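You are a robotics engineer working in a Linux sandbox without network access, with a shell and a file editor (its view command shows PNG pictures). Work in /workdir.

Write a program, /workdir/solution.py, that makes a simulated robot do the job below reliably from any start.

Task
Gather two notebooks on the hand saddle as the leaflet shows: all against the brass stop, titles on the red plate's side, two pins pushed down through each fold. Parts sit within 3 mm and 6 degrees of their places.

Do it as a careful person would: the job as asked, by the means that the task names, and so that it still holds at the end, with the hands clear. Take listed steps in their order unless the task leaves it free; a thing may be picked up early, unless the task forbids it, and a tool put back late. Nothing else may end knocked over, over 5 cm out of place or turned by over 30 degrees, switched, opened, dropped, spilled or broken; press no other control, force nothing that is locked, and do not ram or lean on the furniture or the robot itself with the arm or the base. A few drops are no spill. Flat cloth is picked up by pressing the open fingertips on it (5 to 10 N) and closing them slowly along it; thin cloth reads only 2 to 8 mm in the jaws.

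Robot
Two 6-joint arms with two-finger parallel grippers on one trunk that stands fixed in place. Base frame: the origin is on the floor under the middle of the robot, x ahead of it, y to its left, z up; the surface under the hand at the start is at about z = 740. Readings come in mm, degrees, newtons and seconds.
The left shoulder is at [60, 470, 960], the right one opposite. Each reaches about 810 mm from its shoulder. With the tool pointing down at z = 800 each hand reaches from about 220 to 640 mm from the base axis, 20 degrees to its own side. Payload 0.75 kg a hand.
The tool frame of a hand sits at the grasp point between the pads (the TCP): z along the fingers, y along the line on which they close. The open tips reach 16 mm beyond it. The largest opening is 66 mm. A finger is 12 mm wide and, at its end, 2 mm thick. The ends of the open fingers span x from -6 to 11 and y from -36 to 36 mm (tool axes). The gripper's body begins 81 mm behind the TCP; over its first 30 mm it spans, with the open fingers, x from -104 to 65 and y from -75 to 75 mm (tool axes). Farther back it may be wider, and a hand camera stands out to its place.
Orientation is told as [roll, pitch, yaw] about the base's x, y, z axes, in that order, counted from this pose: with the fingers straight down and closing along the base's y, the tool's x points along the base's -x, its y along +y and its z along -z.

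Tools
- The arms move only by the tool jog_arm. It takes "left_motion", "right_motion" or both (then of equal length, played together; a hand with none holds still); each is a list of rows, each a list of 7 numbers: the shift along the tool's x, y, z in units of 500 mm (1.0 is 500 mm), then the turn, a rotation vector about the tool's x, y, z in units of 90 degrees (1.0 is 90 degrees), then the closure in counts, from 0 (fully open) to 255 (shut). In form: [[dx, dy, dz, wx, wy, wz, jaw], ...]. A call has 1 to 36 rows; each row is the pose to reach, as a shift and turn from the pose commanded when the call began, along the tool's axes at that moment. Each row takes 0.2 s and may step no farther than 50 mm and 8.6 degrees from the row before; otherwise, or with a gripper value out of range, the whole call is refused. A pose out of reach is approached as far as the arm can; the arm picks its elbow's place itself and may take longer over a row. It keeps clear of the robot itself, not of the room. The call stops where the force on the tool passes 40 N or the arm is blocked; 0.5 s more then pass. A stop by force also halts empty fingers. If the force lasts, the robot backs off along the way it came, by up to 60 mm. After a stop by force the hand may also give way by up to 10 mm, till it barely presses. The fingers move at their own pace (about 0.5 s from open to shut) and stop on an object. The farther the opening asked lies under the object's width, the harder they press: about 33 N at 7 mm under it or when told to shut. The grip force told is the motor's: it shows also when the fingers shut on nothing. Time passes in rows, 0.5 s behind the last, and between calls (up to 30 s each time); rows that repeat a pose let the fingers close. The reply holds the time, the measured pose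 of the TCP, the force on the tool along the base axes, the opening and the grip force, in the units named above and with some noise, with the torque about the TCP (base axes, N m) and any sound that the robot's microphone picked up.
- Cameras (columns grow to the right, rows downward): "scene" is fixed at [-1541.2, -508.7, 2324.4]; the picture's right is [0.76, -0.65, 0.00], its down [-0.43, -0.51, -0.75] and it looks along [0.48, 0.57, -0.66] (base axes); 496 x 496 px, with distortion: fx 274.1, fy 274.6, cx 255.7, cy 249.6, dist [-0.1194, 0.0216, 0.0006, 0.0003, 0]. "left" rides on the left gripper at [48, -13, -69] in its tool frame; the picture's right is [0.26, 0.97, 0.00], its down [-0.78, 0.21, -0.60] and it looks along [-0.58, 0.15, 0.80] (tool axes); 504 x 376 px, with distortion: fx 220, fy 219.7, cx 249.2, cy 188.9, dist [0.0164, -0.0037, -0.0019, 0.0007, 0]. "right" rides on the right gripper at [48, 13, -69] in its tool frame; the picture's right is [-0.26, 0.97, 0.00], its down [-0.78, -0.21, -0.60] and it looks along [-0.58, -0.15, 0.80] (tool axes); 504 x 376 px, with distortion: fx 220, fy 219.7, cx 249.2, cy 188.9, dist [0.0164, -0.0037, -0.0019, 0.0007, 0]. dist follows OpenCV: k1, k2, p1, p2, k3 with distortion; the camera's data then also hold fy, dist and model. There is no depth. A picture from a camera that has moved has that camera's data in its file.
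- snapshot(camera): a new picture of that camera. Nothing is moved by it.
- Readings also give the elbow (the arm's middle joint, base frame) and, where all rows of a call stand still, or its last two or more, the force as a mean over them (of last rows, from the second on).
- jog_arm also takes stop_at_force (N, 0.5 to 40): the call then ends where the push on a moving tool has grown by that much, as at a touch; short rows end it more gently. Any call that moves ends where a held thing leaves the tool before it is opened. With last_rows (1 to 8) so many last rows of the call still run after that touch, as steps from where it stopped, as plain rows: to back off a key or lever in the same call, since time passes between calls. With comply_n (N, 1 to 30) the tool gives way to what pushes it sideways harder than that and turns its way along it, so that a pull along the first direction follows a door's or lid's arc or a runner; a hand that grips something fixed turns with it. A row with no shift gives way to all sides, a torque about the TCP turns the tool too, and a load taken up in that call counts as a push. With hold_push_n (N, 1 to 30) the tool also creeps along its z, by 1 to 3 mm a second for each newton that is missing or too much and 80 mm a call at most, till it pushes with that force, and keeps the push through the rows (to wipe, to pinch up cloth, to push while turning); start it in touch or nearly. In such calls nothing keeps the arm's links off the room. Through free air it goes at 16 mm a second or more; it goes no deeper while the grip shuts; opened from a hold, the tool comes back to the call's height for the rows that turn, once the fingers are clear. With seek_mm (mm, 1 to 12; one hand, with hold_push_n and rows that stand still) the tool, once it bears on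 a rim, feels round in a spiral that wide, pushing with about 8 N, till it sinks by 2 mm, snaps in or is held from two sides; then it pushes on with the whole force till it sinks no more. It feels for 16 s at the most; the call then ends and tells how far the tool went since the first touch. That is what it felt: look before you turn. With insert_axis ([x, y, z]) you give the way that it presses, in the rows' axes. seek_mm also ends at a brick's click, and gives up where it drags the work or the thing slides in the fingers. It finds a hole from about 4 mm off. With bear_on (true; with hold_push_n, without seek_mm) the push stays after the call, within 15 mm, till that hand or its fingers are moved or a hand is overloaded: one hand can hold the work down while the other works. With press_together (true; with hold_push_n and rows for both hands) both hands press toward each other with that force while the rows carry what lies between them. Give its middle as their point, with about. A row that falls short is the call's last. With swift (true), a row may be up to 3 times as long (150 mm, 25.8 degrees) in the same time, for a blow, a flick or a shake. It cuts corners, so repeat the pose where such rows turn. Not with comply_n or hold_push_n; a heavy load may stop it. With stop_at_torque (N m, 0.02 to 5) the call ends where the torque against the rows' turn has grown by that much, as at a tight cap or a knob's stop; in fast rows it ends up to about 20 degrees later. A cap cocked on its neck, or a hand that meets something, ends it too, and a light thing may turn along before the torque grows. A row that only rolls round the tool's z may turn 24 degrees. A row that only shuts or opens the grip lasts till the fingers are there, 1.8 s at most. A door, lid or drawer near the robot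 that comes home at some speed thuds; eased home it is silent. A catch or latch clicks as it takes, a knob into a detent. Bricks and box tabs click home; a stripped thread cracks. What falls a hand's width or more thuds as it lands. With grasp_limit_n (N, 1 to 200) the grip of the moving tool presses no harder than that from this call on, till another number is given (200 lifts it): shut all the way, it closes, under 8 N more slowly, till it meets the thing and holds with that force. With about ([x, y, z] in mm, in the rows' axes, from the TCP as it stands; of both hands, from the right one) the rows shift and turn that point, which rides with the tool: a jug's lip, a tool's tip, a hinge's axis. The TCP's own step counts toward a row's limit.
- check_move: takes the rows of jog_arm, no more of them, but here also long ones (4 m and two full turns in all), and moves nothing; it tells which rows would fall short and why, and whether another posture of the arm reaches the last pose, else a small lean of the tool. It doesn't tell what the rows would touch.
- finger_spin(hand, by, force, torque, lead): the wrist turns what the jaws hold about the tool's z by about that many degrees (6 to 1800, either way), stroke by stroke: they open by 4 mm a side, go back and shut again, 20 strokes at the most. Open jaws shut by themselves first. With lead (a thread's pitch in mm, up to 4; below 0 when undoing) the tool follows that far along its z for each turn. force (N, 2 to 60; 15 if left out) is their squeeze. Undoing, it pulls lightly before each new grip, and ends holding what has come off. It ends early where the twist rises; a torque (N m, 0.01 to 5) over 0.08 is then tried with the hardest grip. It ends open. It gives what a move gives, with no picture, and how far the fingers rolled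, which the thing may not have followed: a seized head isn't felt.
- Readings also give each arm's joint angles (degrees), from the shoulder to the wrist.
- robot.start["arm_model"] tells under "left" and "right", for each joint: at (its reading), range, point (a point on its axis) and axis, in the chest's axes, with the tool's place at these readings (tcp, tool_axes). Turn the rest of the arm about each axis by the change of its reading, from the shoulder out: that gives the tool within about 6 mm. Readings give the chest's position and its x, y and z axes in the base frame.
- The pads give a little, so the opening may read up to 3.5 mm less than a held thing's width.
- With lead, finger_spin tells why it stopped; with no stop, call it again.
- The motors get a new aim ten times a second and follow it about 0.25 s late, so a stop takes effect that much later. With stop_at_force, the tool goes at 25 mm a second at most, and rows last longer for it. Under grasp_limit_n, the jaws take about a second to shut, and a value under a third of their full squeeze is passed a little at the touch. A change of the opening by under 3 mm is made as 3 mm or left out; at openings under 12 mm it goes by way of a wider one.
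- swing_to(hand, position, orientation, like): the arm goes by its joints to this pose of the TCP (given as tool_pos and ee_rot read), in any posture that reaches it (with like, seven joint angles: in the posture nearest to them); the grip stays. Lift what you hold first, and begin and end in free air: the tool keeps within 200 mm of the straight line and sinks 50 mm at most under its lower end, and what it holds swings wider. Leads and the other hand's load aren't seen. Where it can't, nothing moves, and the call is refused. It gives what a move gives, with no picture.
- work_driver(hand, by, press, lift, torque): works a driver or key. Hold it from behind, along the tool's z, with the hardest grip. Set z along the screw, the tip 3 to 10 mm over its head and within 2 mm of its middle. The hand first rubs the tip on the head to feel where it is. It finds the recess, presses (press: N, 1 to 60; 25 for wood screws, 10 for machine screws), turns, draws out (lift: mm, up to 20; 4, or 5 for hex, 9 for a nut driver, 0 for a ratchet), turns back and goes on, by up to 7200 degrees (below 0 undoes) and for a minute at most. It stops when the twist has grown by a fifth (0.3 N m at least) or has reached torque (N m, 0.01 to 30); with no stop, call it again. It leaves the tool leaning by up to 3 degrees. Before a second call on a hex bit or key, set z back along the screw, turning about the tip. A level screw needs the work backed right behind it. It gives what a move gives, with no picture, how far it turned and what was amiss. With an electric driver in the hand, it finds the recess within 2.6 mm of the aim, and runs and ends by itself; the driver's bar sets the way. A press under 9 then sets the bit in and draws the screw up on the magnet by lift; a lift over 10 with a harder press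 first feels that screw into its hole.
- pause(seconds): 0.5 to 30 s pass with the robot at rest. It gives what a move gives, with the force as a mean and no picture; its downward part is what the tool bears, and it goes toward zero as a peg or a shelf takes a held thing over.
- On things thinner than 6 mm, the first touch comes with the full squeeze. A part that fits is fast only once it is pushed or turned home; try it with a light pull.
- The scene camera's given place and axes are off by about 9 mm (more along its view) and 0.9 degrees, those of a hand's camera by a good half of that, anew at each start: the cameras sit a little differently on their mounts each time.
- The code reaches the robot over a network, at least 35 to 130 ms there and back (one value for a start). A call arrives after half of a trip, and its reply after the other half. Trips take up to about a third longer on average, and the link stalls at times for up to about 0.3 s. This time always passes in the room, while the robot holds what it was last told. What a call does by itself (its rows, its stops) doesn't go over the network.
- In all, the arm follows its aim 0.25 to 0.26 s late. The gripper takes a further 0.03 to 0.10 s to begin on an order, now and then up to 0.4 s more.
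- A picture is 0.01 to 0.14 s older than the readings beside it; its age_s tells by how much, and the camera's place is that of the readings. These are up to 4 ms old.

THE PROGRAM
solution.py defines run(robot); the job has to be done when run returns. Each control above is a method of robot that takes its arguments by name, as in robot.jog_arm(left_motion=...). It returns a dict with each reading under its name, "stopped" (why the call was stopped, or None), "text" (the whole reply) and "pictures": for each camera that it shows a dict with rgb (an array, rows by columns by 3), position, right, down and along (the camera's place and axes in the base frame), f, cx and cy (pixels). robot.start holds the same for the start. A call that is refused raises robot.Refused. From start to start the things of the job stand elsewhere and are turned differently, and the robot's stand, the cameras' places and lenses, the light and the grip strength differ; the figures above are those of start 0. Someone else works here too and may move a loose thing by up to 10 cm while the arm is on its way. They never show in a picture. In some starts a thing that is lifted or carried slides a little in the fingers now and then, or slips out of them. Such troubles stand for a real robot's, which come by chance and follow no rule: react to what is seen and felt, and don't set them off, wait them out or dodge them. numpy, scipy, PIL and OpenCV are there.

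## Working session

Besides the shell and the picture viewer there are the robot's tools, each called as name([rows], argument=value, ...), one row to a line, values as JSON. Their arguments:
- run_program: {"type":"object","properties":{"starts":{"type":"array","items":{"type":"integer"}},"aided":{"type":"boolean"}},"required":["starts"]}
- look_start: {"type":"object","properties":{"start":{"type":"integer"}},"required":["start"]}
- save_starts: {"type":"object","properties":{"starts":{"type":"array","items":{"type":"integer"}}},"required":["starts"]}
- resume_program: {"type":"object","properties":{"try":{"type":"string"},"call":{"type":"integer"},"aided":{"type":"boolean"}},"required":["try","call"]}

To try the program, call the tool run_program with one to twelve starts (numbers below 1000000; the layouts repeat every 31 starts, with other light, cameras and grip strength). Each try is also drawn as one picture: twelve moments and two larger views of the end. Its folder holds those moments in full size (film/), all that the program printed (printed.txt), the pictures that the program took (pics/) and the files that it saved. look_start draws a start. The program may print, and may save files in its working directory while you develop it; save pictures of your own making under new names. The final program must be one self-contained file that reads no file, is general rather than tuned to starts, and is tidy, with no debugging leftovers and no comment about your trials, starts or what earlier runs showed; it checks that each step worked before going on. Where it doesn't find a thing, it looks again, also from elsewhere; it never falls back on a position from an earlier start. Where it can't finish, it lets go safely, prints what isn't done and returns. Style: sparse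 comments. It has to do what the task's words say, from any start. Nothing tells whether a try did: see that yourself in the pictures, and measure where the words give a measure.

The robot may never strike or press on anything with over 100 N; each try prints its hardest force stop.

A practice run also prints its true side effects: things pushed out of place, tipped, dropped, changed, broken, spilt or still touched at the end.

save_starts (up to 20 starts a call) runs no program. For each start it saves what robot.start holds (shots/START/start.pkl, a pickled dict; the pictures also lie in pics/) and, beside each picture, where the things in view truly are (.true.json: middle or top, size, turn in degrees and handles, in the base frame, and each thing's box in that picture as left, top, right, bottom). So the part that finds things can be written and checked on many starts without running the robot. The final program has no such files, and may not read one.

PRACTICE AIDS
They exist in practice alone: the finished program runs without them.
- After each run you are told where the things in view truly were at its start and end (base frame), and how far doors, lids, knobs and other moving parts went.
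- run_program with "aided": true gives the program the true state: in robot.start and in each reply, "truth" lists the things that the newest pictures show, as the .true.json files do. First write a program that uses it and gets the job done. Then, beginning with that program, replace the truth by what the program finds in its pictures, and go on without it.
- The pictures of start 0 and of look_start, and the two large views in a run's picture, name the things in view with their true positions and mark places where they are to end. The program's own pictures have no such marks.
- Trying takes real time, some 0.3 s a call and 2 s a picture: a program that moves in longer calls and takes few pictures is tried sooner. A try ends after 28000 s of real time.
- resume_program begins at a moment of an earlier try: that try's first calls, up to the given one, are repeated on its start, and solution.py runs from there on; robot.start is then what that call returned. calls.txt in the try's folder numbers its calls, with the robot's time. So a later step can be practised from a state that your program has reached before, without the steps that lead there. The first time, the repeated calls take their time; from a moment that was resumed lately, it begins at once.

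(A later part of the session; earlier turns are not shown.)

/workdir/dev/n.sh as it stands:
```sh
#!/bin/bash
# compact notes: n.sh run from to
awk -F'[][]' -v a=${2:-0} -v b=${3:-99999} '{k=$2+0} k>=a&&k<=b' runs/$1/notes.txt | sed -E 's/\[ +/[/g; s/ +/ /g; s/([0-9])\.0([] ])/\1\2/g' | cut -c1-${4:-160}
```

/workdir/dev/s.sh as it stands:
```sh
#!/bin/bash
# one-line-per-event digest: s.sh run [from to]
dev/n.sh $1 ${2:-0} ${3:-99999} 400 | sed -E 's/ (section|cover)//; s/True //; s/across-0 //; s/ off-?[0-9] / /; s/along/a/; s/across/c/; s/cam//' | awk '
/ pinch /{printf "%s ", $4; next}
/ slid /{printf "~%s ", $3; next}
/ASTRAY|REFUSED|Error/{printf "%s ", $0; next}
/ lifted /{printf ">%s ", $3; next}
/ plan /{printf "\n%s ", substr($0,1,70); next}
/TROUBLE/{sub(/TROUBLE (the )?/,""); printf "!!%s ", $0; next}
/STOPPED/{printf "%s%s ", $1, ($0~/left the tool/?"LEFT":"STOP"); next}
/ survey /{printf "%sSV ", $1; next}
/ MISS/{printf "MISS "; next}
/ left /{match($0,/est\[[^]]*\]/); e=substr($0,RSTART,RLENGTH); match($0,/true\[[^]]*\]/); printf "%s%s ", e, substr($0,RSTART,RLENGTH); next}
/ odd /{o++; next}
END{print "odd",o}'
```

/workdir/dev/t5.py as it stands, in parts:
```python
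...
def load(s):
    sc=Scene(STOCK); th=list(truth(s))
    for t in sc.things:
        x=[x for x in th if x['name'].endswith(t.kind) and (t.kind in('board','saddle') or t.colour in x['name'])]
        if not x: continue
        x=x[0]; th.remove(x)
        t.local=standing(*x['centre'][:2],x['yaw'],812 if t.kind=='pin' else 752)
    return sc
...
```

```bash
cd /workdir; ls -lt dev | head -50; ls runs | tr '\n' ' '
```

```text
total 184
-rw-r--r-- 1 agent agent 1332 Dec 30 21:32 g9.py
-rw-r--r-- 1 agent agent 2461 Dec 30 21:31 t2.py
-rwxr-xr-x 1 agent agent  798 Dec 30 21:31 s.sh
-rw-r--r-- 1 agent agent 2670 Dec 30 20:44 g8.py
-rw-r--r-- 1 agent agent 3189 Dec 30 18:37 g7.py
-rw-r--r-- 1 agent agent 4756 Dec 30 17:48 g6.py
-rw-r--r-- 1 agent agent 2841 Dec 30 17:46 t5.py
-rw-r--r-- 1 agent agent 2022 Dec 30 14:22 sv.py
-rw-r--r-- 1 agent agent 5873 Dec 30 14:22 tail.py
-rw-r--r-- 1 agent agent 1813 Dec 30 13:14 t4.py
-rw-r--r-- 1 agent agent 2786 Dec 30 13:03 g5.py
-rw-r--r-- 1 agent agent 2847 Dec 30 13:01 t3.py
-rw-r--r-- 1 agent agent 1173 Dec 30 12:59 hv.py
-rw-r--r-- 1 agent agent 2565 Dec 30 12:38 g4.py
-rw-r--r-- 1 agent agent 2345 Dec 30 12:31 g3.py
-rw-r--r-- 1 agent agent 2589 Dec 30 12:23 g2.py
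-rw-r--r-- 1 agent agent 1783 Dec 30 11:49 g1.py
-rwxr-xr-x 1 agent agent  208 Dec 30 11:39 n.sh
-rw-r--r-- 1 agent agent  167 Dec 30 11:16 p1.py
-rw-r--r-- 1 agent agent  572 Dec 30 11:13 e6.py
-rw-r--r-- 1 agent agent 1273 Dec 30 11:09 k2.py
-rw-r--r-- 1 agent agent 1599 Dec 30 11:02 rp.py
-rw-r--r-- 1 agent agent 1683 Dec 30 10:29 fr.py
-rw-r--r-- 1 agent agent  664 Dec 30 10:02 build.py
-rw-r--r-- 1 agent agent 3117 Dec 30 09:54 t1.py
-rw-r--r-- 1 agent agent 3003 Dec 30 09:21 col2.py
-rw-r--r-- 1 agent agent  871 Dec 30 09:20 col.py
-rw-r--r-- 1 agent agent 2980 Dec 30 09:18 fing2.py
-rw-r--r-- 1 agent agent  998 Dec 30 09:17 fing.py
-rw-r--r-- 1 agent agent 1078 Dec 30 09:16 e5.py
-rw-r--r-- 1 agent agent 2304 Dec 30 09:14 ba1.py
-rw-r--r-- 1 agent agent 2531 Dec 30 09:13 ba0.py
-rw-r--r-- 1 agent agent 6990 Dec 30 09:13 fit0.py
-rw-r--r-- 1 agent agent  432 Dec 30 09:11 show.py
-rw-r--r-- 1 agent agent 1466 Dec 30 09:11 e4.py
-rw-r--r-- 1 agent agent 2090 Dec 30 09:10 boxcal.py
-rw-r--r-- 1 agent agent  625 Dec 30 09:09 ov0.py
-rw-r--r-- 1 agent agent 2817 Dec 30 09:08 base.py
-rw-r--r-- 1 agent agent 1713 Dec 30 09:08 e3.py
-rw-r--r-- 1 agent agent 1046 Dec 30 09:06 e2.py
-rw-r--r-- 1 agent agent 1680 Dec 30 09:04 k1.py
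-rw-r--r-- 1 agent agent  546 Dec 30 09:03 mont.py
-rw-r--r-- 1 agent agent  624 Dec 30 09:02 e1.py
002_start1 004_start0 005_start1 006_start1 007_start0 007_start1 008_start0 009_start12 009_start13 009_start14 009_start18 009_start26 009_start3 009_start4 009_start5 010_start0 011_start0 012_start0 013_start0 014_start0 015_start0 016_start0 017_start0 018_start0 019_start0 020_start1 020_start2 020_start3 020_start4 020_start7 020_start8 021_start2 022_start2 023_start2 024_start2 024_start3 024_start4 025_start4 026_start2 026_start4 027_start2 027_start4 028_start1 028_start2 028_start4 028_start5 029_start17 029_start2 029_start3 029_start4 029_start5 029_start9 030_start2 030_start5 031_start2 031_start4 032_start4 033_start0 034_start10 034_start11 034_start2 034_start3 034_start4 034_start6 
```

```bash
cd /workdir; for r in 021_start2 022_start2 023_start2 025_start4 026_start2 ; do echo == $r; (cat runs/$r/notes.txt 2>/dev/null || cat runs/$r/printed.txt) | cut -c1-230 | sed -E 's/ +/ /g' | tail -16; done
```

```text
== 021_start2
[60] TRIAL 5 18 -30 4 -15 str 574 f 5.2 dz 1.7 False [18.0, 18.0, 0.0]
[71] STOPPED stopped in row 4 (right hand): the held thing left the tool; the commanded pose is now the measured one
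[71] TRIAL 3 18 -30 4 -15 str 572 f 2.8 dz 1.8 False [16.5, 16.5, 0.0]
[82] STOPPED stopped in row 4 (right hand): the held thing left the tool; the commanded pose is now the measured one
[82] TRIAL 20 18 -30 4 -15 str 571 f 17.2 dz 1.9 False [16.5, 16.5, 0.0]
[92] STOPPED stopped in row 4 (right hand): the held thing left the tool; the commanded pose is now the measured one
[92] TRIAL 10 30 -30 4 -15 str 570 f 10.0 dz 0.4 False [26.7, 26.7, 6.6]
[102] STOPPED stopped in row 4 (right hand): the held thing left the tool; the commanded pose is now the measured one
[102] TRIAL 10 10 -30 4 -15 str 572 f 9.7 dz 0.4 False [12.0, 12.0, 0.0]
[112] STOPPED stopped in row 4 (right hand): the held thing left the tool; the commanded pose is now the measured one
[112] TRIAL 10 18 -30 12 -15 str 592 f 8.4 dz 1.2 False [17.4, 17.4, 0.0]
[123] STOPPED stopped in row 4 (right hand): the held thing left the tool; the commanded pose is now the measured one
[123] TRIAL 5 18 -30 12 -15 str 586 f 6.0 dz -2.4 False [22.8, 22.5, 6.0]
[134] STOPPED stopped in row 4 (right hand): the held thing left the tool; the commanded pose is now the measured one
[134] TRIAL 5 30 -30 12 -15 str 578 f 5.1 dz 0.3 False [29.7, 29.7, 15.3]
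[137] cpu 11
== 022_start2
[19] facing [-5.4, -2.5, -3.5] [1.6, 1.6, 1.4, 1.5, 1.5, 1.6, 1.5, 1.6, 1.4, 1.5, 1.5, 1.5, 1.4]
[32] STOPPED stopped in row 6 (right hand): the held thing left the tool; the commanded pose is now the measured one
[33] TRIAL 10 18 -30 0 -15 o18.9 tip1,-1,-2 f2,5,0 t0 | o16.8 tip-2,-1,5 f-2,5,4 t3 | o16.2 tip-2,0,7 f-3,7,5 t4 | o14.7 tip-2,-1,16 f-5,6,11 t9 | o0.0 tip-1,0,25 f-8,7,-0 t0 |
[51] TRIAL 10 18 -30 0 0 o18.3 tip0,-1,-1 f-0,6,0 t0 | o18.0 tip-0,2,0 f-1,9,1 t2 | o13.8 tip-1,-1,6 f-1,5,0 t1 | o13.5 tip-1,1,10 f-2,8,5 t1 | o13.5 tip-1,3,19 f-2,11,14 t2 |
[69] TRIAL 10 18 -30 0 8 o18.0 tip1,-0,-1 f0,5,-0 t0 | o15.3 tip-0,1,3 f0,7,-0 t0 | o14.7 tip0,1,6 f1,7,2 t2 | o9.3 tip0,1,12 f0,7,1 t1 | o2.7 tip-2,-1,25 f1,6,5 t3 |
[86] STOPPED stopped in row 6 (right hand): the held thing left the tool; the commanded pose is now the measured one
[87] TRIAL 10 18 -30 0 -7 o21.3 tip-1,-1,-6 f4,5,-0 t0 | o21.0 tip1,0,-5 f5,5,1 t2 | o19.8 tip1,-1,-1 f5,4,3 t4 | o18.9 tip2,-1,7 f4,3,9 t7 | o5.7 tip1,0,16 f2,6,1 t1 |
[103] STOPPED stopped in row 6 (right hand): the held thing left the tool; the commanded pose is now the measured one
[104] TRIAL 10 18 -30 0 15 o18.3 tip0,-1,-2 f2,5,-0 t0 | o14.1 tip-0,0,5 f3,7,1 t1 | o13.2 tip-0,-1,7 f3,5,2 t2 | o5.7 tip-2,-1,16 f2,5,-0 t0 | o0.0 tip-1,1,25 f2,7,-0 t0 |
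[123] TRIAL 10 18 -15 0 0 o17.7 tip-1,-2,-2 f1,4,0 t0 | o14.7 tip-1,-2,3 f1,4,0 t0 | o14.4 tip-1,-1,5 f1,4,3 t0 | o14.4 tip-1,-2,13 f1,4,10 t0 | o14.4 tip-1,-0,24 f0,6,21 t0 |
[142] TRIAL 10 18 -30 10 0 o14.1 tip-1,1,5 f-0,8,2 t1 | o12.3 tip-2,1,9 f-1,10,3 t4 | o11.1 tip-3,6,12 f-2,15,5 t7 | o2.4 tip-2,2,22 f-2,11,4 t5 | o2.7 tip-4,6,26 f-4,12,7 t0 |
[161] TRIAL 200 30 -30 0 -15 o21.3 tip2,-2,3 f-0,4,1 t0 | o19.2 tip2,-3,6 f-0,3,1 t1 | o19.2 tip1,-3,6 f-1,3,2 t1 | o19.2 tip1,-1,8 f-1,6,4 t2 | o19.2 tip1,2,19 f-1,8,15 t2 |
[164] cpu 11
== 023_start2
[105] TRIAL white 10 18 30 0 15 0.5 [16.2, 8.3, 0.0]
[114] STOPPED stopped in row 4 (left hand): the held thing left the tool; the commanded pose is now the measured one
[114] TRIAL white 20 18 -30 0 0 0.6 [17.4, 18.5, 0.0]
[122] STOPPED stopped in row 4 (left hand): the held thing left the tool; the commanded pose is now the measured one
[122] TRIAL white 4 18 0 0 0 0.6 [15.3, 5.3, 0.0]
[134] TRIAL white 10 40 0 0 0 0.6 [30.6, 9.7, 30.3, 't1', 30.3, 30.3]
[144] TRIAL white 10 40 -30 0 -15 0.5 [33.3, 8.8, 28.2, 't12']
[154] STOPPED stopped in row 6 (left hand): the held thing left the tool; the commanded pose is now the measured one
[154] TRIAL white 10 6 0 0 0 0.6 [5.7, 11.8, 5.7, 't0', 0.0]
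[163] STOPPED stopped in row 4 (left hand): the held thing left the tool; the commanded pose is now the measured one
[163] TRIAL white 10 6 -30 0 -15 0.5 [8.4, 12.7, 0.0]
[172] STOPPED stopped in row 5 (left hand): the force on the tool passed its limit at 40 N (the readings are from after the stop); the commanded pose is now the measured one
[172] TRIAL blue 25 18 -30 0 -15 0.5 [17.4, 26.0, 2.4, 't2']
[181] STOPPED stopped in row 4 (left hand): the held thing left the tool; the commanded pose is now the measured one
[181] TRIAL teal 200 18 0 0 0 0.5 [13.5, 26.5, 0.0]
[184] cpu 12
== 025_start4
[95] STOPPED stopped in row 4 (right hand): the held thing left the tool; the commanded pose is now the measured one
[95] TRIAL blue 10 30 -45 0 0 0.1 25.2 (8N dz-1) 18.5 12.0 0.0
[109] TRIAL blue 10 20 -58 0 0 0.1 17.0 (9N dz-0) 11.4 4.7 3.4 t0z25 3.4 t0
[123] TRIAL blue 10 20 35 0 0 0.1 16.1 (8N dz0) 9.4 4.6 3.6 t1z27 3.6 t1
[132] STOPPED stopped in row 5 (right hand): the held thing left the tool; the commanded pose is now the measured one
[132] TRIAL blue 16 30 0 0 0 0.1 24.4 (14N dz-2) 18.2 11.4 0.0
[141] STOPPED stopped in row 5 (right hand): the held thing left the tool; the commanded pose is now the measured one
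[141] TRIAL blue 20 30 0 0 0 0.1 24.1 (18N dz-1) 16.6 11.4 0.0
[152] STOPPED stopped in row 4 (right hand): the held thing left the tool; the commanded pose is now the measured one
[152] TRIAL purple 25 30 0 0 0 0.1 21.8 (25N dz3) 17.2 9.2 0.0
[166] TRIAL white 200 8 0 0 0 0.04 8.3 (33N dz-1) 2.5 2.5 2.5 t1z37 2.5 t0
[176] STOPPED stopped in row 5 (left hand): the held thing left the tool; the commanded pose is now the measured one
[176] TRIAL white 200 8 -25 0 0 0.04 5.8 (33N dz2) 2.2 2.2 0.0
[187] STOPPED stopped in row 4 (left hand): the held thing left the tool; the commanded pose is now the measured one
[187] TRIAL teal 200 30 0 0 0 0.1 21.8 (34N dz0) 10.6 8.3 0.0
[190] cpu 10
== 026_start2
[127] TRIAL 10 7 0 8 0 0.08 | 6.6 0.0
[134] STOPPED stopped in row 7 (right hand): the held thing left the tool; the commanded pose is now the measured one
[134] TRIAL 10 7 0 -14 0 0.08 | 8.7 0.0
[150] TRIAL 10 7 -25 10 0 0.08 | 7.5 2.7 2.7 t8 2.7 t8 2.7 t8
[159] STOPPED stopped in row 6 (right hand): the held thing left the tool; the commanded pose is now the measured one
[159] TRIAL 10 7 0 20 0 0.08 | 8.1 0.0
[173] STOPPED stopped in row 6 (right hand): the held thing left the tool; the commanded pose is now the measured one
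[173] TRIAL 5 7 -25 0 0 0.08 | 8.1 8.1 8.1 t1 7.8 t0 0.0
[189] TRIAL 15 7 -25 0 0 0.08 | 6.9 3.3 3.3 t3 2.7 t4 2.7 t4
[198] STOPPED stopped in row 8 (right hand): the held thing left the tool; the commanded pose is now the measured one
[198] TRIAL 15 7 0 0 -20 0.08 | 6.6 0.0
[212] STOPPED stopped in row 5 (right hand): the held thing left the tool; the commanded pose is now the measured one
[212] TRIAL 10 4 -25 0 0 0.08 | 5.4 5.4 5.4 t0 5.1 t0 0.0
[220] STOPPED stopped in row 3 (right hand): the held thing left the tool; the commanded pose is now the measured one
[220] TRIAL 10 7 -25 0 0 0.3 | 9.6 9.3 0.9
[223] cpu 12
```

```bash
cd /workdir; for r in 028_start1 028_start2 028_start4 028_start5 029_start17 029_start2 029_start3 029_start5 029_start9 034_start11; do echo "== $r"; dev/s.sh $r | sed -E 's/est\[[^]]*\]true\[[^]]*\]/OK/g; s/\[[0-9]+\]SV //g; s/ \[[-0-9. ]{8,}\]//; s/-?[0-9.]+:[0-9.]+ //g' | head -12 | cut -c1-150; done
```

```text
== 028_start1

[19] plan white -1 right 3.2 3.2 a-30 c4 +1 -3.2 -0.4 OK 
[48] plan white 1 left 0.2 0.2 a15 -1 -1.4 0.7 OK 
[78] plan yellow 1 left 14.7 14.9 a15 c12 -1 2.2 -0.4 [106]LEFT OK 
[109] plan yellow -1 right 3.1 3.1 a25 -1 -0.8 1.4 -0.7 0.1 [145]LEFT OK 
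[148] plan blue -1 right 3.2 3.2 a-30 +1 -0.1 OK 
[174] plan blue 1 left 0.2 0.2 a15 -1 -2.7 0.4 [199]LEFT OK 
[202] plan purple 1 right 12 1 a-0 -1 0.8 
[222] plan purple 1 left 1 1 a30 -1 1.1 1.3 1.6 1.4 -1.5 0.8 OK 
[277] plan teal -1 right 4.6 4.6 a-45 +1 -3.7 -0.1 -2.6 1.1 0.1 OK 
[326] pin plan 39 left 0.3 a26 c16 off39 +1 MISS 
[380] pin plan -39 right 0.7 a-17 c31 off-39 -1 MISS MISS 
== 028_start2

[19] plan white 1 right 1.7 1.7 a-30 +1 0.5 OK 
[43] plan white -1 left 0.1 0.1 a-5 +1 !![48] white is not where it was  raise RuntimeError("no recovery") RuntimeError: no recovery odd 
== 028_start4

[19] plan white 1 right 0.2 0.2 a-10 -1 -2.3 4.5 -0.9 [40]LEFT !![40] white slipped out 
[43] plan white 1 right 0.3 0.3 a-15 -1 0.9 1.4 -0.0 [66]LEFT !![66] white slipped out 
[69] plan white 1 right 0.3 0.3 a-15 -1 1.4 0.5 [83]LEFT !![83] white slipped out 
[86] plan white 1 right 0.3 0.3 a-15 -1 1.2 2.8 0.7 0.4 [106]LEFT !![106] white slipped out 
[109] plan white 1 right 0.3 0.3 a-15 -1 0.8 1.3 0.1 [126]LEFT !![126] white slipped out 
[129] plan white 1 right 0.3 0.3 a-15 -1 0.4 [140]LEFT !![140] white slipped out 
[143] plan white 1 right 0.3 0.3 a-15 -1 1.1 !![156] saddle is not where it was  raise RuntimeError("no recovery") RuntimeError: no recovery odd 
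== 028_start5

[19] plan white -1 right 16.6 9.1 a-0 -1 !![21] white is not where it was  raise RuntimeError("no recovery") RuntimeError: no recovery odd 
== 029_start17

[19] plan white 1 right 8 8.3 a-45 +1 level level >4.9 [40]LEFT 0 3.5 >3.5 OK 
[61] slide plan white right 5.8 a-40 c16 off-32 +1 OK 
[72] plan white -1 left 1 1 a30 -1 3.1 3.1 3.8 >3.8 OK 
[109] plan yellow -1 left 1 1 a-30 +1 3.1 2.4 3.5 >3.5 OK 
[145] plan yellow 1 right 8.2 8.2 a-45 +1 0 1.8 3.1 2.4 2.4 3.1 3.1 >3.1 OK 
[204] slide plan yellow right 5.8 a-40 c16 off-32 +1 OK 
[215] plan blue 1 right 8.2 8.2 a45 -1 3.1 3.5 >3.5 OK 
[244] slide plan blue right 5.8 a40 c-16 off32 -1 OK 
[255] slide plan blue right 5.9 a40 c-16 off32 -1 OK 
[270] plan blue -1 left 1.1 1.1 a-30 +1 3.1 3.1 2.4 3.1 3.8 >3.8 OK 
[318] plan teal -1 left 1.1 1.1 a-30 +1 2.4 3.1 3.1 2.4 3.5 >3.5 OK 
== 029_start2

[19] plan white 1 right 1.7 1.7 a30 -1 !![23] white is not where it was 
[43] plan white 1 right 1.6 1.6 a30 -1 level >2.4 [62]LEFT OK 
[65] slide plan white right 1.3 a30 c-4 off14 -1 OK 
[77] plan white -1 left 0 0 a-5 +1 level [88]LEFT >0.0 level [94]LEFT >0.0 level >3.3 [112]LEFT OK 
[115] plan yellow -1 left 0.1 0.1 a-5 +1 level level [132]LEFT >0.0 level [138]LEFT >0.0 level [144]LEFT >0.0 level [152]LEFT >0.0 level [158]LEFT >0.
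[239] plan yellow -1 left 0 0 a-5 +1 level level level [259]LEFT >0.0 level [266]LEFT >0.0 level [272]LEFT >0.0 level [278]LEFT >0.0 level [285]LEFT >
[381] plan yellow -1 left 0 0 a-5 +1 level >2.7 [393]LEFT !![393] left arm was stopped on its way 
[450] plan yellow -1 left 0 0 a-5 +1 level >3.3 [462]LEFT !![462] left arm was stopped on its way 
[519] plan yellow -1 left 0.2 0.2 a10 -1 level level level level level level [558]LEFT >0.0 level level [570]LEFT >0.0 level [578]STOP >0.0 level [585
[658] plan yellow -1 left 0 0 a-5 +1 level level [674]LEFT >0.0 level [679]LEFT >0.0 level [687]LEFT >0.0 level [695]LEFT >0.0 level level level [712]
[797] plan yellow -1 left 0.3 0.3 a10 -1 level level level [821]LEFT >0.0 level level [833]LEFT >0.0 level [839]LEFT >0.0 level [847]LEFT >0.0 level [
== 029_start3

[19] plan white 1 None inf inf None !![19] white cannot be reached 
[55] plan white 1 None inf inf None !![55] white cannot be reached 
[73] plan white 1 None inf inf None !![73] white cannot be reached 
[109] plan white 1 None inf inf None !![109] white cannot be reached 
[127] plan white 1 None inf inf None !![127] white cannot be reached 
[163] plan white 1 None inf inf None !![163] white cannot be reached 
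[181] plan white 1 None inf inf None !![181] white cannot be reached 
[217] plan white 1 None inf inf None !![217] white cannot be reached 
[235] plan white 1 None inf inf None !![235] white cannot be reached 
[271] plan white 1 None inf inf None !![271] white cannot be reached 
[289] plan white 1 None inf inf None !![289] white cannot be reached 
== 029_start5

[19] plan white -1 right 25.7 7.7 a-25 +1 level >5.0 4 >4.0 
[44] plan white -1 left 6.8 7.7 a45 +1 4 >3.6 OK 
[72] slide plan white left 4.8 a35 c8 off32 +1 OK 
[86] plan white 1 left 0.1 0.1 a10 -1 4 >3.2 [100]LEFT !![100] left arm was stopped on its way 
[122] plan white 1 left 0.1 0.1 a10 -1 3.6 >3.2 [134]LEFT !![134] left arm was stopped on its way 
[155] plan white 1 left 0.1 0.1 a10 -1 3.2 >3.2 [165]LEFT !![165] white slipped out 
[186] plan white 1 left 0.1 0.1 a10 -1 4.7 3.2 >3.2 [200]LEFT !![200] white slipped out 
[221] plan white 1 left 0.1 0.1 a10 -1 3.2 [230]LEFT >0.0 level >4.3 3.6 >3.2 [246]LEFT !![246] white slipped out 
[267] plan white 1 left 0.1 0.1 a10 -1 3.6 >3.2 [279]LEFT !![279] left arm was stopped on its way 
[300] plan white 1 left 0.1 0.1 a10 -1 4 >3.2 [312]LEFT !![312] left arm was stopped on its way 
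[333] plan white 1 left 0.1 0.1 a10 -1 3.6 >3.2 !![345] white slipped out 
== 029_start9

[19] plan white 1 right 3.3 3.3 a-25 +1 level >3.5 OK 
[45] plan white -1 left 0.4 0.4 a-20 +1 level >3.9 OK 
[71] plan yellow -1 left 0.4 0.4 a-20 +1 level >4.3 3.5 >3.5 OK 
[108] plan yellow 1 right 3.3 3.3 a25 -1 4.3 2.3 3.1 3.1 3.5 >3.5 OK 
[151] plan blue 1 right 3.4 3.4 a25 -1 3.1 3.5 >3.5 OK 
[181] plan blue -1 left 0.4 0.4 a20 -1 5.1 3.5 >3.5 OK 
[211] plan teal -1 left 0.4 0.4 a-20 +1 2 2.3 3.9 >3.9 OK 
[250] plan purple 1 right 3.4 3.4 a25 -1 4.3 3.5 >3.5 OK 
[280] slide plan purple right 2.6 a25 c-12 off14 -1 OK 
[293] pin plan 39 right 0.5 a10 c-28 off39 +1 
[347] pin plan -39 left 0.6 a-30 c-19 off-39 -1 MISS 
== 034_start11

[19] plan white -1 right 0 a-30 +1 >3.9 OK 
[43] plan white 1 left 3.2 a30 -1 >3.9 OK 
[67] plan yellow 1 left 3.3 a-30 +1 >3.9 [88]LEFT OK 
[91] plan yellow -1 right 0 a-30 +1 >3.6 [120]LEFT OK 
[123] plan blue -1 right 0 a-30 +1 >3.9 [146]LEFT OK 
[149] plan blue 1 left 3.4 a30 -1 >4.4 OK 
[175] plan purple 1 right 3.6 False a30 +1 [-0.1 0 17.1 -203.5 159.6 - >3.9 
[196] plan purple 1 left 3.6 a30 -1 >3.9 OK 
[223] plan teal -1 left 0 False a-30 +1 [-0 -0.1 -163 -203.6 159.7 -0. >3.9 
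[240] plan teal -1 right 0 a-30 +1 >3.9 [256] ASTRAY [58.5 45.5 35 -18.7 125.4 -36.5] [36.6 38.7 40.2 17.5 72.1 144.5] [257] REFUSED swing_to it found
```

```bash
cd /workdir; for r in 031_start4 032_start4; do echo == $r; grep -E "LEAF|TRIAL|SPINE|skip" runs/$r/notes.txt | sed -E 's/ +/ /g' | cut -c1-250; done; tail -1 runs/031_start4/calls.txt runs/032_start4/calls.txt; cat src/b_vision.py | grep -n "def \|^class "
```

```text
== 031_start4
[37] SPINE r blue 4 along30 across-0 off-4 cam-1 0.1/0.6:3.8 | 3.8 3.8 t0 3.8 3.8 3.7 3.7 3.7 3.7 t1
[58] SPINE r blue 4 along-45 across-0 off3 cam+1 -0.2/0.7:3.8 | 3.8 3.8 t0 3.8 3.8 3.8 3.8 3.8 3.7 t0
[83] SPINE r blue 2 along-30 across-0 off4 cam+1 -0.1/1.5:3.1 -0.2/0.2:4.0 | 3.8 3.8 t0 3.8 3.8 3.1 3.1 3.1 3.1 t3
[106] SPINE r blue 7 along-30 across-0 off4 cam+1 0.3/1.1:3.5 0.6/0.9:3.8 | 3.8 3.8 t0 3.8 3.8 3.8 3.8 3.8 3.7 t0
[122] SPINE r blue 4 along-20 across-0 off5 cam+1 0.5/0.9:3.8 | 3.8 3.8 t0 3.8 X2
[145] SPINE r blue 4 along-30 across-8 off4 cam+1 0.3/1.3:3.4 0.3/1.0:3.8 | 3.7 3.6 t5 3.6 3.6 3.6 3.6 3.6 3.6 t6
[159] SPINE r blue 4 along-30 across-16 off4 cam+1 0.5/1.7:3.6 | 3.1 3.1 t5 3.1 3.1 X3
[173] SPINE r blue 4 along-45 across-16 off3 cam+1 0.1/0.1:4.0 | 2.8 2.8 t4 2.8 2.8 X3
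[183] SPINE r blue 4 along-30 across-24 off4 cam+1 0.3/1.7:3.6 | 0.0
[197] SPINE r blue 4 along-60 across-0 off2 cam+1 0.6/0.4:3.6 | 3.7 3.7 t0 3.7 X2
[229] SPINE r blue 3 along-35 across-0 off4 cam+1 0.7/1.5:3.0 0.5/1.1:3.4 0.2/1.0:3.8 | 3.8 3.8 t0 3.8 3.8 3.7 3.7 3.7 3.7 t1
[248] SPINE r blue 4 along0 across-0 off0 cam+1 1.3/1.5:3.8 | 3.8 3.8 t1 3.8 3.8 3.8 3.8 X5
[268] SPINE r blue 6 along35 across-12 off-4 cam+1 -0.2/0.8:4.0 | 3.6 3.6 t8 3.6 3.6 3.5 3.5 3.5 3.5 t9
[290] SPINE r blue 5 along35 across-0 off-4 cam+1 0.1/-1.1:5.0 -0.0/0.2:3.8 | 3.8 3.8 t0 3.8 3.8 3.8 3.7 2.9 2.9 t4
== 032_start4
[40] LEAF right blue section 30 65 8 1 200 | 0.2 [74.8 -9.9 25.5]t1 [73.8 -10.3 27.7]t2 [74.0 -10.4 28.2]t2 [74.1 -9.8 27.9]t2 [73.6 -10.0 28.2]t2
[64] LEAF right blue section 40 55 10 1 200 | 0.2 [66.4 20.2 38.4]t1 [66.8 20.1 38.9]t2 [65.9 20.9 39.1]t1 [54.6 11.1 74.2]t0 X3
[89] LEAF right blue section 40 55 10 1 10 | 0.2 [64.0 -10.1 42.7]t0 [63.9 -10.6 43.3]t1 [63.9 -10.3 43.6]t1 [64.1 -10.4 42.6]t1 [64.5 -10.4 42.8]t1
[114] LEAF right blue section 45 55 10 -1 200 | 0.2 [-54.2 -20.3 47.5]t1 [-54.4 -19.4 47.9]t0 [-53.6 -19.3 50.3]t2 [-49.8 -19.7 54.4]t7 [-49.9 -20.4 54.1]t7
[139] LEAF right blue section 25 75 7 1 200 | 0.2 [81.7 20.4 7.7]t1 [81.6 19.4 7.9]t0 [82.0 19.8 7.6]t1 [82.3 19.5 7.7]t1 [81.7 20.3 8.0]t1
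[163] LEAF right blue section 30 65 6 1 200 | 0.2 [76.2 -10.7 26.5]t1 [76.3 -10.5 25.9]t1 [75.9 -10.1 26.2]t1 [76.6 -10.8 26.5]t1 [76.2 -10.0 26.3]t1
[186] LEAF right blue section 25 65 5 1 200 | 0.2 [78.8 -11.0 20.8]t1 [78.9 -10.4 20.0]t1 [78.9 -10.4 20.4]t1 [78.9 -10.3 20.5]t1 [79.4 -10.6 20.2]t1
[210] LEAF right blue section 20 65 4 1 200 | 0.2 [80.7 20.0 13.5]t1 [81.4 20.0 13.5]t0 [80.4 20.9 13.5]t1 [80.8 19.8 13.1]t0 [80.8 20.6 13.2]t1
[233] LEAF right blue section 35 45 6 1 200 | 0.2 [67.2 19.9 45.5]t1 [67.0 19.8 45.0]t1 [67.5 20.2 45.0]t1 [67.3 19.9 45.1]t1 [66.6 20.2 45.1]t1
[258] LEAF right blue section 30 65 8 1 15 | 0.2 [75.2 -10.0 26.0]t1 [75.6 -10.2 25.8]t1 [75.7 -10.1 25.7]t1 [76.1 -11.0 26.1]t1 [75.9 -10.3 25.4]t1
8:def ramp(value, low, high):
12:class View:
15:    def __init__(self, hand, picture, readings, openings):
33:    def project(self, points, camera=None):
39:    def at(self, image, pixels):
43:    def blank(self, pieces, margin):
51:    def mask_fingers(self, mount):
54:    def colour(self, name):
60:    def rate(self, name):
86:    def profile(self, image, pixels, normals, offsets, width=3.0):
93:    def contrast(self, pixels, normals, reach, marks=None):
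111:    def find_edges(self, pixels, normals, reach, marks=None):
124:    def normals(self, points, tangents, camera=None):
129:def fit_mount(views, given):
138:    def score(tries):
142:    def mount(x):
162:class Thing:
163:    def __init__(self, kind, colour, local, parent, index):
170:    def __repr__(self):
174:class Scene:
181:    def __init__(self, stock):
189:    def reset(self):
193:    def put(self, thing, local, spread, parent=None):
198:    def turn_round(self, thing):
204:    def loosen(self, thing, spread):
211:    def tool(self, hand, q=None, errors=None):
219:    def tool_jacobian(self, hand):
223:    def joints_for(self, hand, goal):
230:    def frame(self, of):
235:    def aim(self, view):
239:    def nudge(self, x):
245:    def triangles(self, without=()):
248:    def mask_hand(self, view, hand):
254:    def masked(self, view, things):
261:    def solids(self, without=()):
268:    def visible(self, view, points, without=()):
273:    def outline(self, view, things):
306:    def jacobian(self, view, things, owner, points, normals, arms):
312:        def add(of, rows, sign):
328:    def coarse_step(self, view, pixels, normals, jac, marks):
338:        def score(tries):
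344:    def observe(self, view, without=()):
352:    def track(self, view, thing, spread, scales=(1, 3)):
365:    def state(self):
368:    def restore(self, state):
373:    def fit(self, view, things):
411:    def forget_posture(self, hand):
420:    def judge_light(self, view):
428:    def colour_share(self, view, thing, points, colour):
434:    def judge_facing(self, view, thing):
450:def leaf_points(xs, depths):
456:def template(kind, colour):
475:def rests(tries, z):
481:def match(views, groups, rots, places):
494:def refine(views, groups, first, z, spread, tilts):
496:    def score(tries):
507:def search(views, kind, colour, centre, count, z=BOARD_Z):
525:def stray_heads(views, centre, count):
536:def pin_poses(views, head):
544:    def frames(tries):
547:    def score(tries):
562:def distinct(found, apart):
570:def wooden(tones):
574:def board_border(view, hue):
585:def find_board(scene, views):
596:    def misses(x):
611:    def cost(x, scale):tail: option used in invalid context -- 1
```

```bash
cd /workdir; python3 stats.py | cut -c1-200 | head -40; cat stats.py
```

```text
0 SA511,14,-89 w342,332,-89 w601,-355,-39 y341,-108,42 y594,333,75 b447,303,-89 b350,-308,-89 t344,162,-89 p455,-277,-89 BO451,13,-89
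1 SA541,4,105 w312,288,-80 w603,-272,71/t11 y286,-140,-92/t11 y613,280,70/t11 b441,286,-90 b323,-347,-54 t344,112,9 p441,-312,88 BO440,-4,-90
2 SA522,53,-85 w330,357,-85 w591,-233,-85 y370,-111,-85 y526,378,88 b437,336,-85 b409,-350,95 t351,164,-179 p496,-216,-99 BO462,47,-85
3 SA505,-41,-92 w343,345,-83 w609,-333,114/t11 y357,-183,-20 y615,313,-77/t11 b470,301,59 b331,-356,-92 t371,89,69 p437,-329,-92 BO445,-40,-92
4 SA497,-80,-85 w342,315,-90 w615,-347,178/t9 y325,-162,-135 y595,343,49 b448,335,113 b340,-325,-90 t370,141,-90 p461,-340,-74 BO446,-5,-90
5 SA578,67,118 w374,365,-88 w623,-238,-92 y383,-79,85 y646,410,-82/t11 b504,438,101 b361,-316,-70 t333,169,-97/t11 p513,-349,-60 BO488,48,-88
6 SA599,48,-102 w416,346,-91 w633,-271,-124 y402,-69,169 y628,352,-86 b520,315,-91 b427,-329,-96 t405,125,-14 p515,-265,-91 BO518,25,-91
7 SA509,23,-92 w353,393,99 w616,-261,-20/t8 y339,-120,-92 y610,363,-24 b461,315,-92 b321,-361,-93 t367,168,-12 p436,-304,91 BO450,25,-92
8 SA560,42,-90 w395,362,-90 w649,-304,155 y395,-108,-90 y641,305,90/t11 b500,332,-90 b370,-325,114 t395,192,-90 p493,-214,73 BO500,42,-90
9 SA538,-16,-70 w346,304,-91 w589,-259,178 y336,-166,-91 y574,338,-142 b450,272,-91 b329,-365,-114 t302,134,102 p457,-331,-88 BO444,-18,-91
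10 SA549,0,-91 w376,323,-108 w634,-295,-85/t11 y370,-143,23 y641,350,-137 b500,311,-75 b371,-352,-96 t400,135,43 p482,-288,-91 BO489,2,-91
11 SA559,39,72 w346,364,-91 w565,-273,78 y340,-106,-91 y565,309,126 b450,333,-91 b322,-315,-119 t334,205,102 p456,-251,86 BO447,43,-91
12 SA511,60,-89 w328,403,135 w576,-210,18 y351,-68,-153 y579,435,178 b556,322,-17 b336,-331,-79 t331,249,-155 p455,-231,-89 BO451,59,-89
13 SA490,19,100 w291,376,-94/t11 w581,-369,-178 y336,-141,-90 y566,256,174 b514,385,-10 b418,-373,-2 t312,208,91 p483,-240,89 BO442,9,-90
14 SA646,137,-96 w456,427,-91 w674,-274,-49 y451,-43,-91 y679,430,-95 b561,396,-91 b431,-268,121 t450,235,-71 p555,-184,-91 BO558,106,-91
15 SA543,41,-109 w321,342,-90 w590,-347,-165 y354,-108,119 y583,382,-162 b427,313,-90 b321,-387,-93 t335,143,141 p430,-267,-90 BO428,23,-90
16 SA500,7,-92 w344,331,-92 w602,-234,86/t11 y331,-139,-92 y616,267,-80/t11 b488,347,-123 b311,-399,57 t325,148,-16 p453,-333,65 BO440,8,-92
17 SA596,67,-87 w314,261,-81/t11 w602,-293,-102 y367,-144,-176 y595,411,7 b456,351,99 b359,-317,112 t460,186,-98 p489,-261,-87 BO475,29,-87
18 SA568,19,118 w386,357,-91 w634,-251,79/t11 y378,-113,-91 y625,304,58 b490,325,-91 b375,-283,-91 t369,191,-100 p476,-367,87 BO486,35,-91
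19 SA487,82,94 w325,402,-65 w617,-273,54/t9 y328,-75,-100 y553,333,-91 b448,334,-91 b315,-247,64 t358,170,-104 p470,-328,75 BO444,44,-91
20 SA501,8,-92 w350,335,-92 w571,-374,-16 y330,-135,-92 y569,375,-68 b453,300,-92 b303,-370,105 t320,153,-80 p429,-279,-92 BO441,11,-92
21 SA527,-24,-93 w358,305,51 w605,-253,173 y354,-166,-93 y581,311,-85 b481,268,-93 b363,-329,78 t369,134,-93 p533,-393,-123 BO467,-21,-93
22 SA511,68,-89 w334,435,-92 w589,-226,-48 y332,-82,68 y590,366,-157 b434,446,83 b361,-275,76 t349,207,107 p456,-223,-89 BO451,67,-89
23 SA567,68,-86 w338,384,89/t11 w609,-179,-86 y413,-93,-86 y633,312,-155 b516,439,-23 b425,-263,-86 t376,196,141 p528,-225,-86 BO507,64,-86
24 SA545,62,66 w317,384,80 w608,-295,-131 y357,-124,-103 y586,354,-103 b444,332,-88 b370,-257,-173 t320,186,117 p477,-380,-80 BO462,23,-87
25 SA509,48,-88 w333,362,-88 w604,-313,43 y329,-123,-84 y607,418,117/t11 b481,438,-83 b356,-278,-88 t339,192,-88 p460,-244,-88 BO449,46,-88
26 SA547,-29,80 w382,378,125 w616,-322,-168 y352,-119,111 y628,288,1 b548,400,160 b381,-312,-91 t388,158,-91 p487,-284,-91 BO491,6,-91
27 SA518,49,-94 w365,331,-100 w545,-243,-94 y333,-83,-160 y606,327,110 b477,342,-94 b333,-260,-94 t380,180,179 p440,-236,-94 BO458,53,-94
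28 SA501,-20,-90 w335,347,78 w566,-312,159 y352,-119,172 y620,286,-51/t8 b441,270,-90 b336,-340,-90 t333,99,-127 p441,-310,-90 BO441,-20,-90
29 SA519,15,-88 w342,328,-88 w589,-315,106 y367,-134,-167 y620,365,-14/t8 b433,346,98 b371,-362,-105 t338,137,-1 p471,-277,-88 BO460,13,-88
30 SA522,12,-91 w352,419,82 w593,-316,-54 y340,-120,-105 y590,245,-179 b468,303,-91 b327,-319,-99 t331,158,64 p447,-255,95 BO462,14,-91
import json,glob,pickle
def things(s):
    allt={}
    for c in ('scene','left','right'):
        for x in json.load(open(f'shots/{s}/pics/000_{c}.true.json'))['things']:
            allt[(x['name'],tuple(x['centre']))]=x
    return list(allt.values())
if __name__=='__main__':
  for s in range(31):
    d=pickle.load(open(f'shots/{s}/start.pkl','rb'))
    o=[]
    for x in things(s):
        if 'pin' in x['name']: continue
        n=x['name'].split()
        n=n[1][:2].upper() if n[0]=='gathering' else n[0][0]
        o.append(f"{n}{int(x['centre'][0])},{int(x['centre'][1])},{int(x['yaw'])}"+(f"/t{x['tilt']}" if x['tilt'] else ''))
    print(s,' '.join(o))
```

```bash
cd /workdir; cat > dev/dr.py <<'E'
import sys,pickle,numpy as np
np.set_printoptions(suppress=True,precision=0,linewidth=200,legacy='1.25')
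for run in sys.argv[1:]:
    L=pickle.load(open(f'runs/{run}/log.pkl','rb'))['log']
    for k,(n,kw,r) in enumerate(L):
        if isinstance(r,dict) and r.get('stopped') and 'left the tool' in r['stopped']:
            h='left' if 'left_motion' in kw else 'right'; rows=kw[h+'_motion']
            p=[e[2] for e in L[:k] if isinstance(e[2],dict) and h+'_tool_pos' in e[2]][-1]
            g=max(j for j in range(k) if 'grasp_limit_n' in L[j][1])
            print(run,k+1,h,r['stopped'][:18],'of',len(rows),'t since grip %.1f'%(r['time']-L[g][2]['time']),'t',round(r['time']),np.array(p[h+'_tool_pos']),np.array(p[h+'_ee_rot']),'->',np.array(r[h+'_tool_pos']),np.array(r[h+'_ee_rot']),'F',p[h+'_finger_force'],p[h+'_opening'])
E
python3 dev/dr.py 034_start3 034_start4 034_start6 034_start10 | head -24; dev/n.sh 034_start3 185 205 230; dev/n.sh 034_start10 19 36 230; dev/n.sh 034_start6 70 87 230
```

```text
034_start3 43 right stopped in row 19  of 24 t since grip 9.1 t 74 [ 618. -336.  897.] [  0.  21. -68.] -> [ 504. -146. 1094.] [  0.  22. -94.] F 3.9 3.6
034_start3 114 left stopped in row 5 ( of 5 t since grip 4.1 t 206 [346. 350. 862.] [  2.  32. 103.] -> [345. 349. 902.] [  3.  33. 102.] F 5.4 4.0
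034_start3 204 right stopped in row 35  of 36 t since grip 12.2 t 363 [ 352. -187.  896.] [ -0.  30. 157.] -> [ 461. -144. 1025.] [ 15.  11. -38.] F 5.8 4.0
034_start4 44 right stopped in row 4 ( of 7 t since grip 9.2 t 64 [ 619. -345.  852.] [ -2.  24. 176.] -> [ 620. -345.  854.] [ -2.  25. 176.] F 0.2 15.8
034_start4 69 right stopped in row 28  of 36 t since grip 10.3 t 104 [ 619. -342.  893.] [ -2.  24. 176.] -> [ 575. -256. 1099.] [-20.  -6.  54.] F 5.9 3.6
034_start6 86 left stopped in row 14  of 34 t since grip 15.4 t 140 [586. 160. 994.] [-18.  30.  70.] -> [ 517.  203. 1008.] [-5.  2.  0.] F 3.0 3.0
034_start10 35 right stopped in row 5 ( of 5 t since grip 3.8 t 56 [ 640. -301.  849.] [  1.  29. -85.] -> [ 641. -301.  891.] [  1.  29. -85.] F 3.5 4.1
034_start10 88 right stopped in row 4 ( of 7 t since grip 10.0 t 141 [ 649. -299.  842.] [ -1.  30. -90.] -> [ 650. -299.  844.] [ -1.  30. -89.] F 0.1 15.9
034_start10 109 right stopped in row 5 ( of 5 t since grip 3.7 t 173 [ 643. -298.  846.] [ -2.  30. -91.] -> [ 642. -298.  886.] [ -1.  30. -91.] F 2.4 4.3
034_start10 163 right stopped in row 9 ( of 24 t since grip 6.7 t 265 [ 652. -298.  890.] [  1.  34. -91.] -> [ 651. -297. 1093.] [ 20.  41. -90.] F 3.7 4.1
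[187] left yellow sup0.98/49 S0.78/167 est[-74.6 -0.4 88] rpy[0.4 -0 -0.1] true[-74 -0.6 88] y0 t0
[187] plan yellow section 1 right 0 True along-30 across-0 off4 cam+1 [-0 0 180 77 -0 45]
[190] pick yellow sup1.00/41 S0.87/166 est[145.6 -144.7 43.3] rpy[-0.3 0.3 71.8] true[147.1 -143 43] y72 t0
[192] odd white0.35/34
[192] pick yellow sup0.98/54 S0.73/157 est[145.6 -144.7 43.2] rpy[-0.3 0.4 71.8] true[147.1 -143 43] y72 t0
[194] odd white0.14/29
[194] pick yellow sup0.97/68 S0.65/139 est[145.7 -144.7 42.9] rpy[-0.3 0.4 71.8] true[147.1 -143 43] y72 t0
[195] pinch 0.3 -0.1:4.6
[197] odd white0.07/28
[197] pick yellow sup1.00/54 S0.66/134 est[147.1 -145.2 43] rpy[-0.2 0.4 71.9] true[148.1 -143.9 43] y72 t0
[200] pinch 0.4 0.8:4.0
[201] lifted 4.0
[203] held yellow sup1.00/45 S0.80/155 est[149.9 -144.6 90.3] rpy[-0.4 0.4 71.5] true[151.1 -142.8 90] y72 t0 F[0.2 1 -4.8] o4.0
[204] STOPPED stopped in row 35 (right hand): the held thing left the tool; the commanded pose is now the measured one
[204] TROUBLE the right arm was stopped on its way
[19] survey [3.3, 2.4, 2.6] [1.4, 1.6, 1.5, 1.6, 1.6, 1.6, 1.6, 1.6, 1.4, 1.5, 1.4, 1.5, 1.5]
[19] plan white section 1 right 8.4 True along30 across-12 off-4 cam-1 [0 0 0 77 0 41]
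[21] odd purple0.43/42
[21] pick white sup1.00/57 S0.59/66 est[293.9 92.8 35.9] rpy[-11.3 -0 5.9] true[293.5 90.1 36] y6 t11
[23] pick white sup1.00/75 S0.60/45 est[294.2 92.3 35.2] rpy[-11.4 -0 5.9] true[293.5 90.1 36] y6 t11
[25] pick white sup0.99/83 S0.63/19 est[293.6 92.5 35.8] rpy[-11.4 0 5.8] true[293.5 90.1 36] y6 t11
[30] pinch 0 -0.4:4.6
[32] pick white sup1.00/56 S0.67/24 est[293.4 92.1 36.2] rpy[-11.3 0 6] true[293.5 90.1 36] y6 t11
[33] pinch 0.2 -0.1:4.6
[34] lifted 4.1
[35] STOPPED stopped in row 5 (right hand): the held thing left the tool; the commanded pose is now the measured one
[35] TROUBLE the white section slipped out
[70] survey [3.0, 6.6, 5.8] [1.2, 1.6, 1.6, 1.6, 1.6, 1.6, 1.6, 1.6, 1.5, 1.5, 1.5, 1.5, 1.5]
[70] plan white section -1 left 5.5 True along-30 across-0 off4 cam+1 [18 -0 0 -77 26.6 45.2]
[72] pick white sup0.98/58 S0.50/14 est[-196.6 -202.2 43.5] rpy[0.1 -0.1 11.8] true[-196.2 -202.2 43] y12 t0
[74] pick white sup0.99/70 S1.00/2 est[-196.6 -202.3 43.5] rpy[0.1 -0.1 11.9] true[-196.2 -202.2 43] y12 t0
[76] pick white sup0.99/77 S0.00/0 est[-196.4 -202.3 43.4] rpy[0.1 -0.1 11.9] true[-196.2 -202.2 43] y12 t0
[80] pinch 0 0.9:3.9
[81] lifted 3.9
[83] held white sup1.00/48 S0.00/0 est[-197.7 -201.6 92.8] rpy[-0 -0.4 12.1] true[-197.4 -201.5 92] y12 t0 F[1.4 -0.3 -4.6] o3.9
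[85] odd steel0.28/76
[85] held white sup0.23/48 S0.28/76 est[-99 -23.2 189] rpy[12.9 2.6 0.3] true[-89.1 -28.1 187] y-4 t11 F[14.8 -5.6 -0.2] o3.0
[85] TROUBLE the white section has shifted in the fingers
[86] STOPPED stopped in row 14 (left hand): the held thing left the tool; the commanded pose is now the measured one
[86] TROUBLE the left arm was stopped on its way
```

```bash
cd /workdir; cp -r src src_v6; sed -n 1,128p src/b_vision.py
```

```text
# ---------------------------------------------------------------- pictures

GATED = {"red": 0.1, "white": 0.45, "yellow": 0.45, "blue": 0.45, "teal": 0.55, "purple": 0.45}
Marks = namedtuple("Marks", "owner points tangents share shaft colour")


def ramp(value, low, high):
    return np.clip((value - low) / (high - low), 0, 1)


class View:
    """An undistorted picture of a hand camera with the readings that belong to it."""

    def __init__(self, hand, picture, readings, openings):
        self.hand, self.readings, self.openings = hand, readings, openings
        self.f, self.centre = picture["f"], np.array([picture["cx"], picture["cy"]])
        rgb = np.asarray(picture["rgb"], np.float32)
        self.size = np.array(rgb.shape[1::-1])
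        lens = np.array([[self.f, 0, picture["cx"]], [0, picture.get("fy", self.f), picture["cy"]], [0, 0, 1]])
        ideal = lens.copy()
        ideal[1, 1] = self.f
        maps = cv2.initUndistortRectifyMap(lens, np.array(picture.get("dist", np.zeros(5)), float), None, ideal,
                                           rgb.shape[1::-1], cv2.CV_32FC1)
        self.image = np.clip(cv2.remap(rgb, *maps, cv2.INTER_CUBIC, borderMode=cv2.BORDER_REPLICATE), 0, 255)
        self.clear = np.zeros(rgb.shape[:2], np.uint8)
        self.clear[(maps[0] > 3) & (maps[0] < self.size[0] - 4) & (maps[1] > 3) & (maps[1] < self.size[1] - 4)] = 1
        self.clear[[0, -1]] = self.clear[:, [0, -1]] = 0
        soft = cv2.GaussianBlur(self.image, (0, 0), 1.0) + 8
        self.tone = 100 * np.log(np.dstack([soft[..., 0] / soft[..., 1], soft[..., 2] / soft[..., 1], soft.max(2)]))
        self.camera, self.wood, self.maps = None, None, {}

    def project(self, points, camera=None):
        camera = self.camera if camera is None else camera
        p = (points - camera[:3, 3]) @ camera[:3, :3]
        depth = p[..., 2:]
        return np.where(depth > 5, self.f * p[..., :2] / np.maximum(depth, 5) + self.centre, -1e4)

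    def at(self, image, pixels):
        p = np.clip(pixels + 0.5, 0, self.size - 1).astype(int)
        return image[p[..., 1], p[..., 0]]

    def blank(self, pieces, margin):
        """Marks as hidden what convex pieces, given in the camera's frame, cover."""
        mask = np.zeros_like(self.clear)
        for p in (piece for piece in pieces if piece[:, 2].max() > 20):
            pixels = self.f * p[:, :2] / np.maximum(p[:, 2:], 4) + self.centre
            cv2.fillConvexPoly(mask, cv2.convexHull(np.round(pixels).astype(np.int32)), 1)
        self.clear[cv2.dilate(mask, cv2.getStructuringElement(cv2.MORPH_ELLIPSE, (margin, margin))) > 0] = 0

    def mask_fingers(self, mount):
        self.blank([apply(inv(mount), piece) for piece in finger_hulls(self.openings[self.hand])], 9)

    def colour(self, name):
        """How well each pixel suits a colour (0 to 1), judged against the board's wood."""
        if name not in self.maps:
            self.maps[name] = self.rate(name).astype(np.float32)
        return self.maps[name]

    def rate(self, name):
        if isinstance(name, tuple):
            return np.max([self.colour(one) for one in name], 0)
        if name == "edge":
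            soft = cv2.GaussianBlur(self.image, (0, 0), 1.0)
            slope = np.sqrt(sum(cv2.Sobel(soft, cv2.CV_32F, *d) ** 2 for d in ((1, 0), (0, 1))).sum(2)) / 8
            return cv2.GaussianBlur(ramp(slope, 3, 14), (0, 0), 1.0)
        if name == "line":
            soft = cv2.GaussianBlur(self.image, (0, 0), 0.8)
            return ramp(np.linalg.norm(soft - cv2.medianBlur(self.image.astype(np.uint8), 13), axis=2), 6, 36)
        red, blue, light = np.moveaxis(self.tone - self.wood, -1, 0)
        return {
            "white": lambda: ramp(blue, 7, 13) * ramp(-blue, -33, -27) * ramp(red, -22, -16) * ramp(-red, -4, 0)
            * ramp(light, -55, -35),
            "yellow": lambda: ramp(-blue, 12, 22) * ramp(red, -16, -9) * ramp(light, -70, -45),
            "blue": lambda: ramp(blue, 21, 29) * ramp(-red, 14, 21) * ramp(red, -55, -43) * ramp(light, -70, -45),
            "teal": lambda: ramp(blue, 6, 13) * ramp(-red, 8, 26) * (1 - self.colour("blue") * ramp(light, -35, -20)),
            "purple": lambda: ramp(red, 3, 16) * ramp(blue, 2, 12) * (1 - self.colour("red")),
            "red": lambda: ramp(red, 30, 55) * ramp(red - blue, 25, 45),
            "label": lambda: ramp(blue, 5, 11) * ramp(red, -24, -17) * ramp(-red, -7, -1),
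            "plate": lambda: ramp(red, 6, 14) * ramp(blue, -2, 5),
            "brass": lambda: ramp(-blue, 8, 22) * ramp(red, -2, 5),
            "steel": lambda: ramp(-light, 8, 20) * ramp(light, -85, -65) * ramp(red, -22, -15) * ramp(-red, -14, -7)
            * ramp(blue, -16, -8) * ramp(-blue, -28, -20),
        }[name]()

    def profile(self, image, pixels, normals, offsets, width=3.0):
        along = np.c_[normals[:, 1], -normals[:, 0]]
        rows = pixels[:, None] + offsets[None, :, None] * normals[:, None]
        strips = [(rows + k * along[:, None]).astype(np.float32) for k in np.linspace(-width, width, 5)]
        return np.mean([cv2.remap(image, s[..., 0], s[..., 1], cv2.INTER_CUBIC, borderMode=cv2.BORDER_REPLICATE)
                        for s in strips], 0)

    def contrast(self, pixels, normals, reach, marks=None):
        """Edge strength along each normal, and how well the colours on both sides suit the mark."""
        offsets = np.arange(-np.ceil(reach) - 6, np.ceil(reach) + 6.1, 0.5)
        slope = 2 * gaussian_filter1d(self.profile(self.image, pixels, normals, offsets), 1.2, 1, 1, mode="nearest")
        g = np.linalg.norm(slope, axis=2)
        gate = np.ones_like(g)
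        if marks is None:
            return offsets, g, gate
        for k in np.flatnonzero(marks.shaft):
            half = int(np.clip(round(2 * SHAFT_RADIUS * self.f / np.linalg.norm(marks.points[k] - self.camera[:3, 3])), 3, 8))
            g[k] = 1.5 * np.sqrt(np.maximum(-(np.roll(slope[k], half, 0) * np.roll(slope[k], -half, 0)).sum(1), 0))
        for colour, floor in GATED.items():
            rows = (marks.colour == colour) & ~marks.shaft
            if rows.any():
                shown = self.profile(self.colour(colour), pixels[rows], normals[rows], offsets)
                gate[rows] = floor + (1 - floor) * ramp(np.abs(np.roll(shown, 5, 1) - np.roll(shown, -5, 1)), 0.1, 0.6)
        return offsets, g, gate

    def find_edges(self, pixels, normals, reach, marks=None):
        """Offset (px) along each normal to the likeliest edge, and a weight for it."""
        reach = np.broadcast_to(reach, len(pixels))[:, None]
        offsets, g, gate = self.contrast(pixels, normals, reach.max(), marks)
        mid, near = g[:, 1:-1], offsets[1:-1]
        peaks = (mid > g[:, :-2]) & (mid >= g[:, 2:]) & (mid > 3) & (np.abs(near) <= reach + 0.5)
        merit = peaks * np.minimum(mid, 25) * gate[:, 1:-1] * np.exp(-0.5 * (near / (0.6 * reach)) ** 2)
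        i, k = merit.argmax(1) + 1, np.arange(len(pixels))
        a, b, c = g[k, i - 1], g[k, i], g[k, i + 1]
        found = merit.max(1) > 0
        offset = offsets[i] + 0.25 * (a - c) / np.minimum(a - 2 * b + c, -1e-6)
        return np.where(found, offset, 0), found * np.minimum(b / 12, 1) * gate[k, i]

    def normals(self, points, tangents, camera=None):
        step = unit(self.project(points + 0.3 * tangents, camera) - self.project(points, camera))
        return np.c_[-step[:, 1], step[:, 0]]
```

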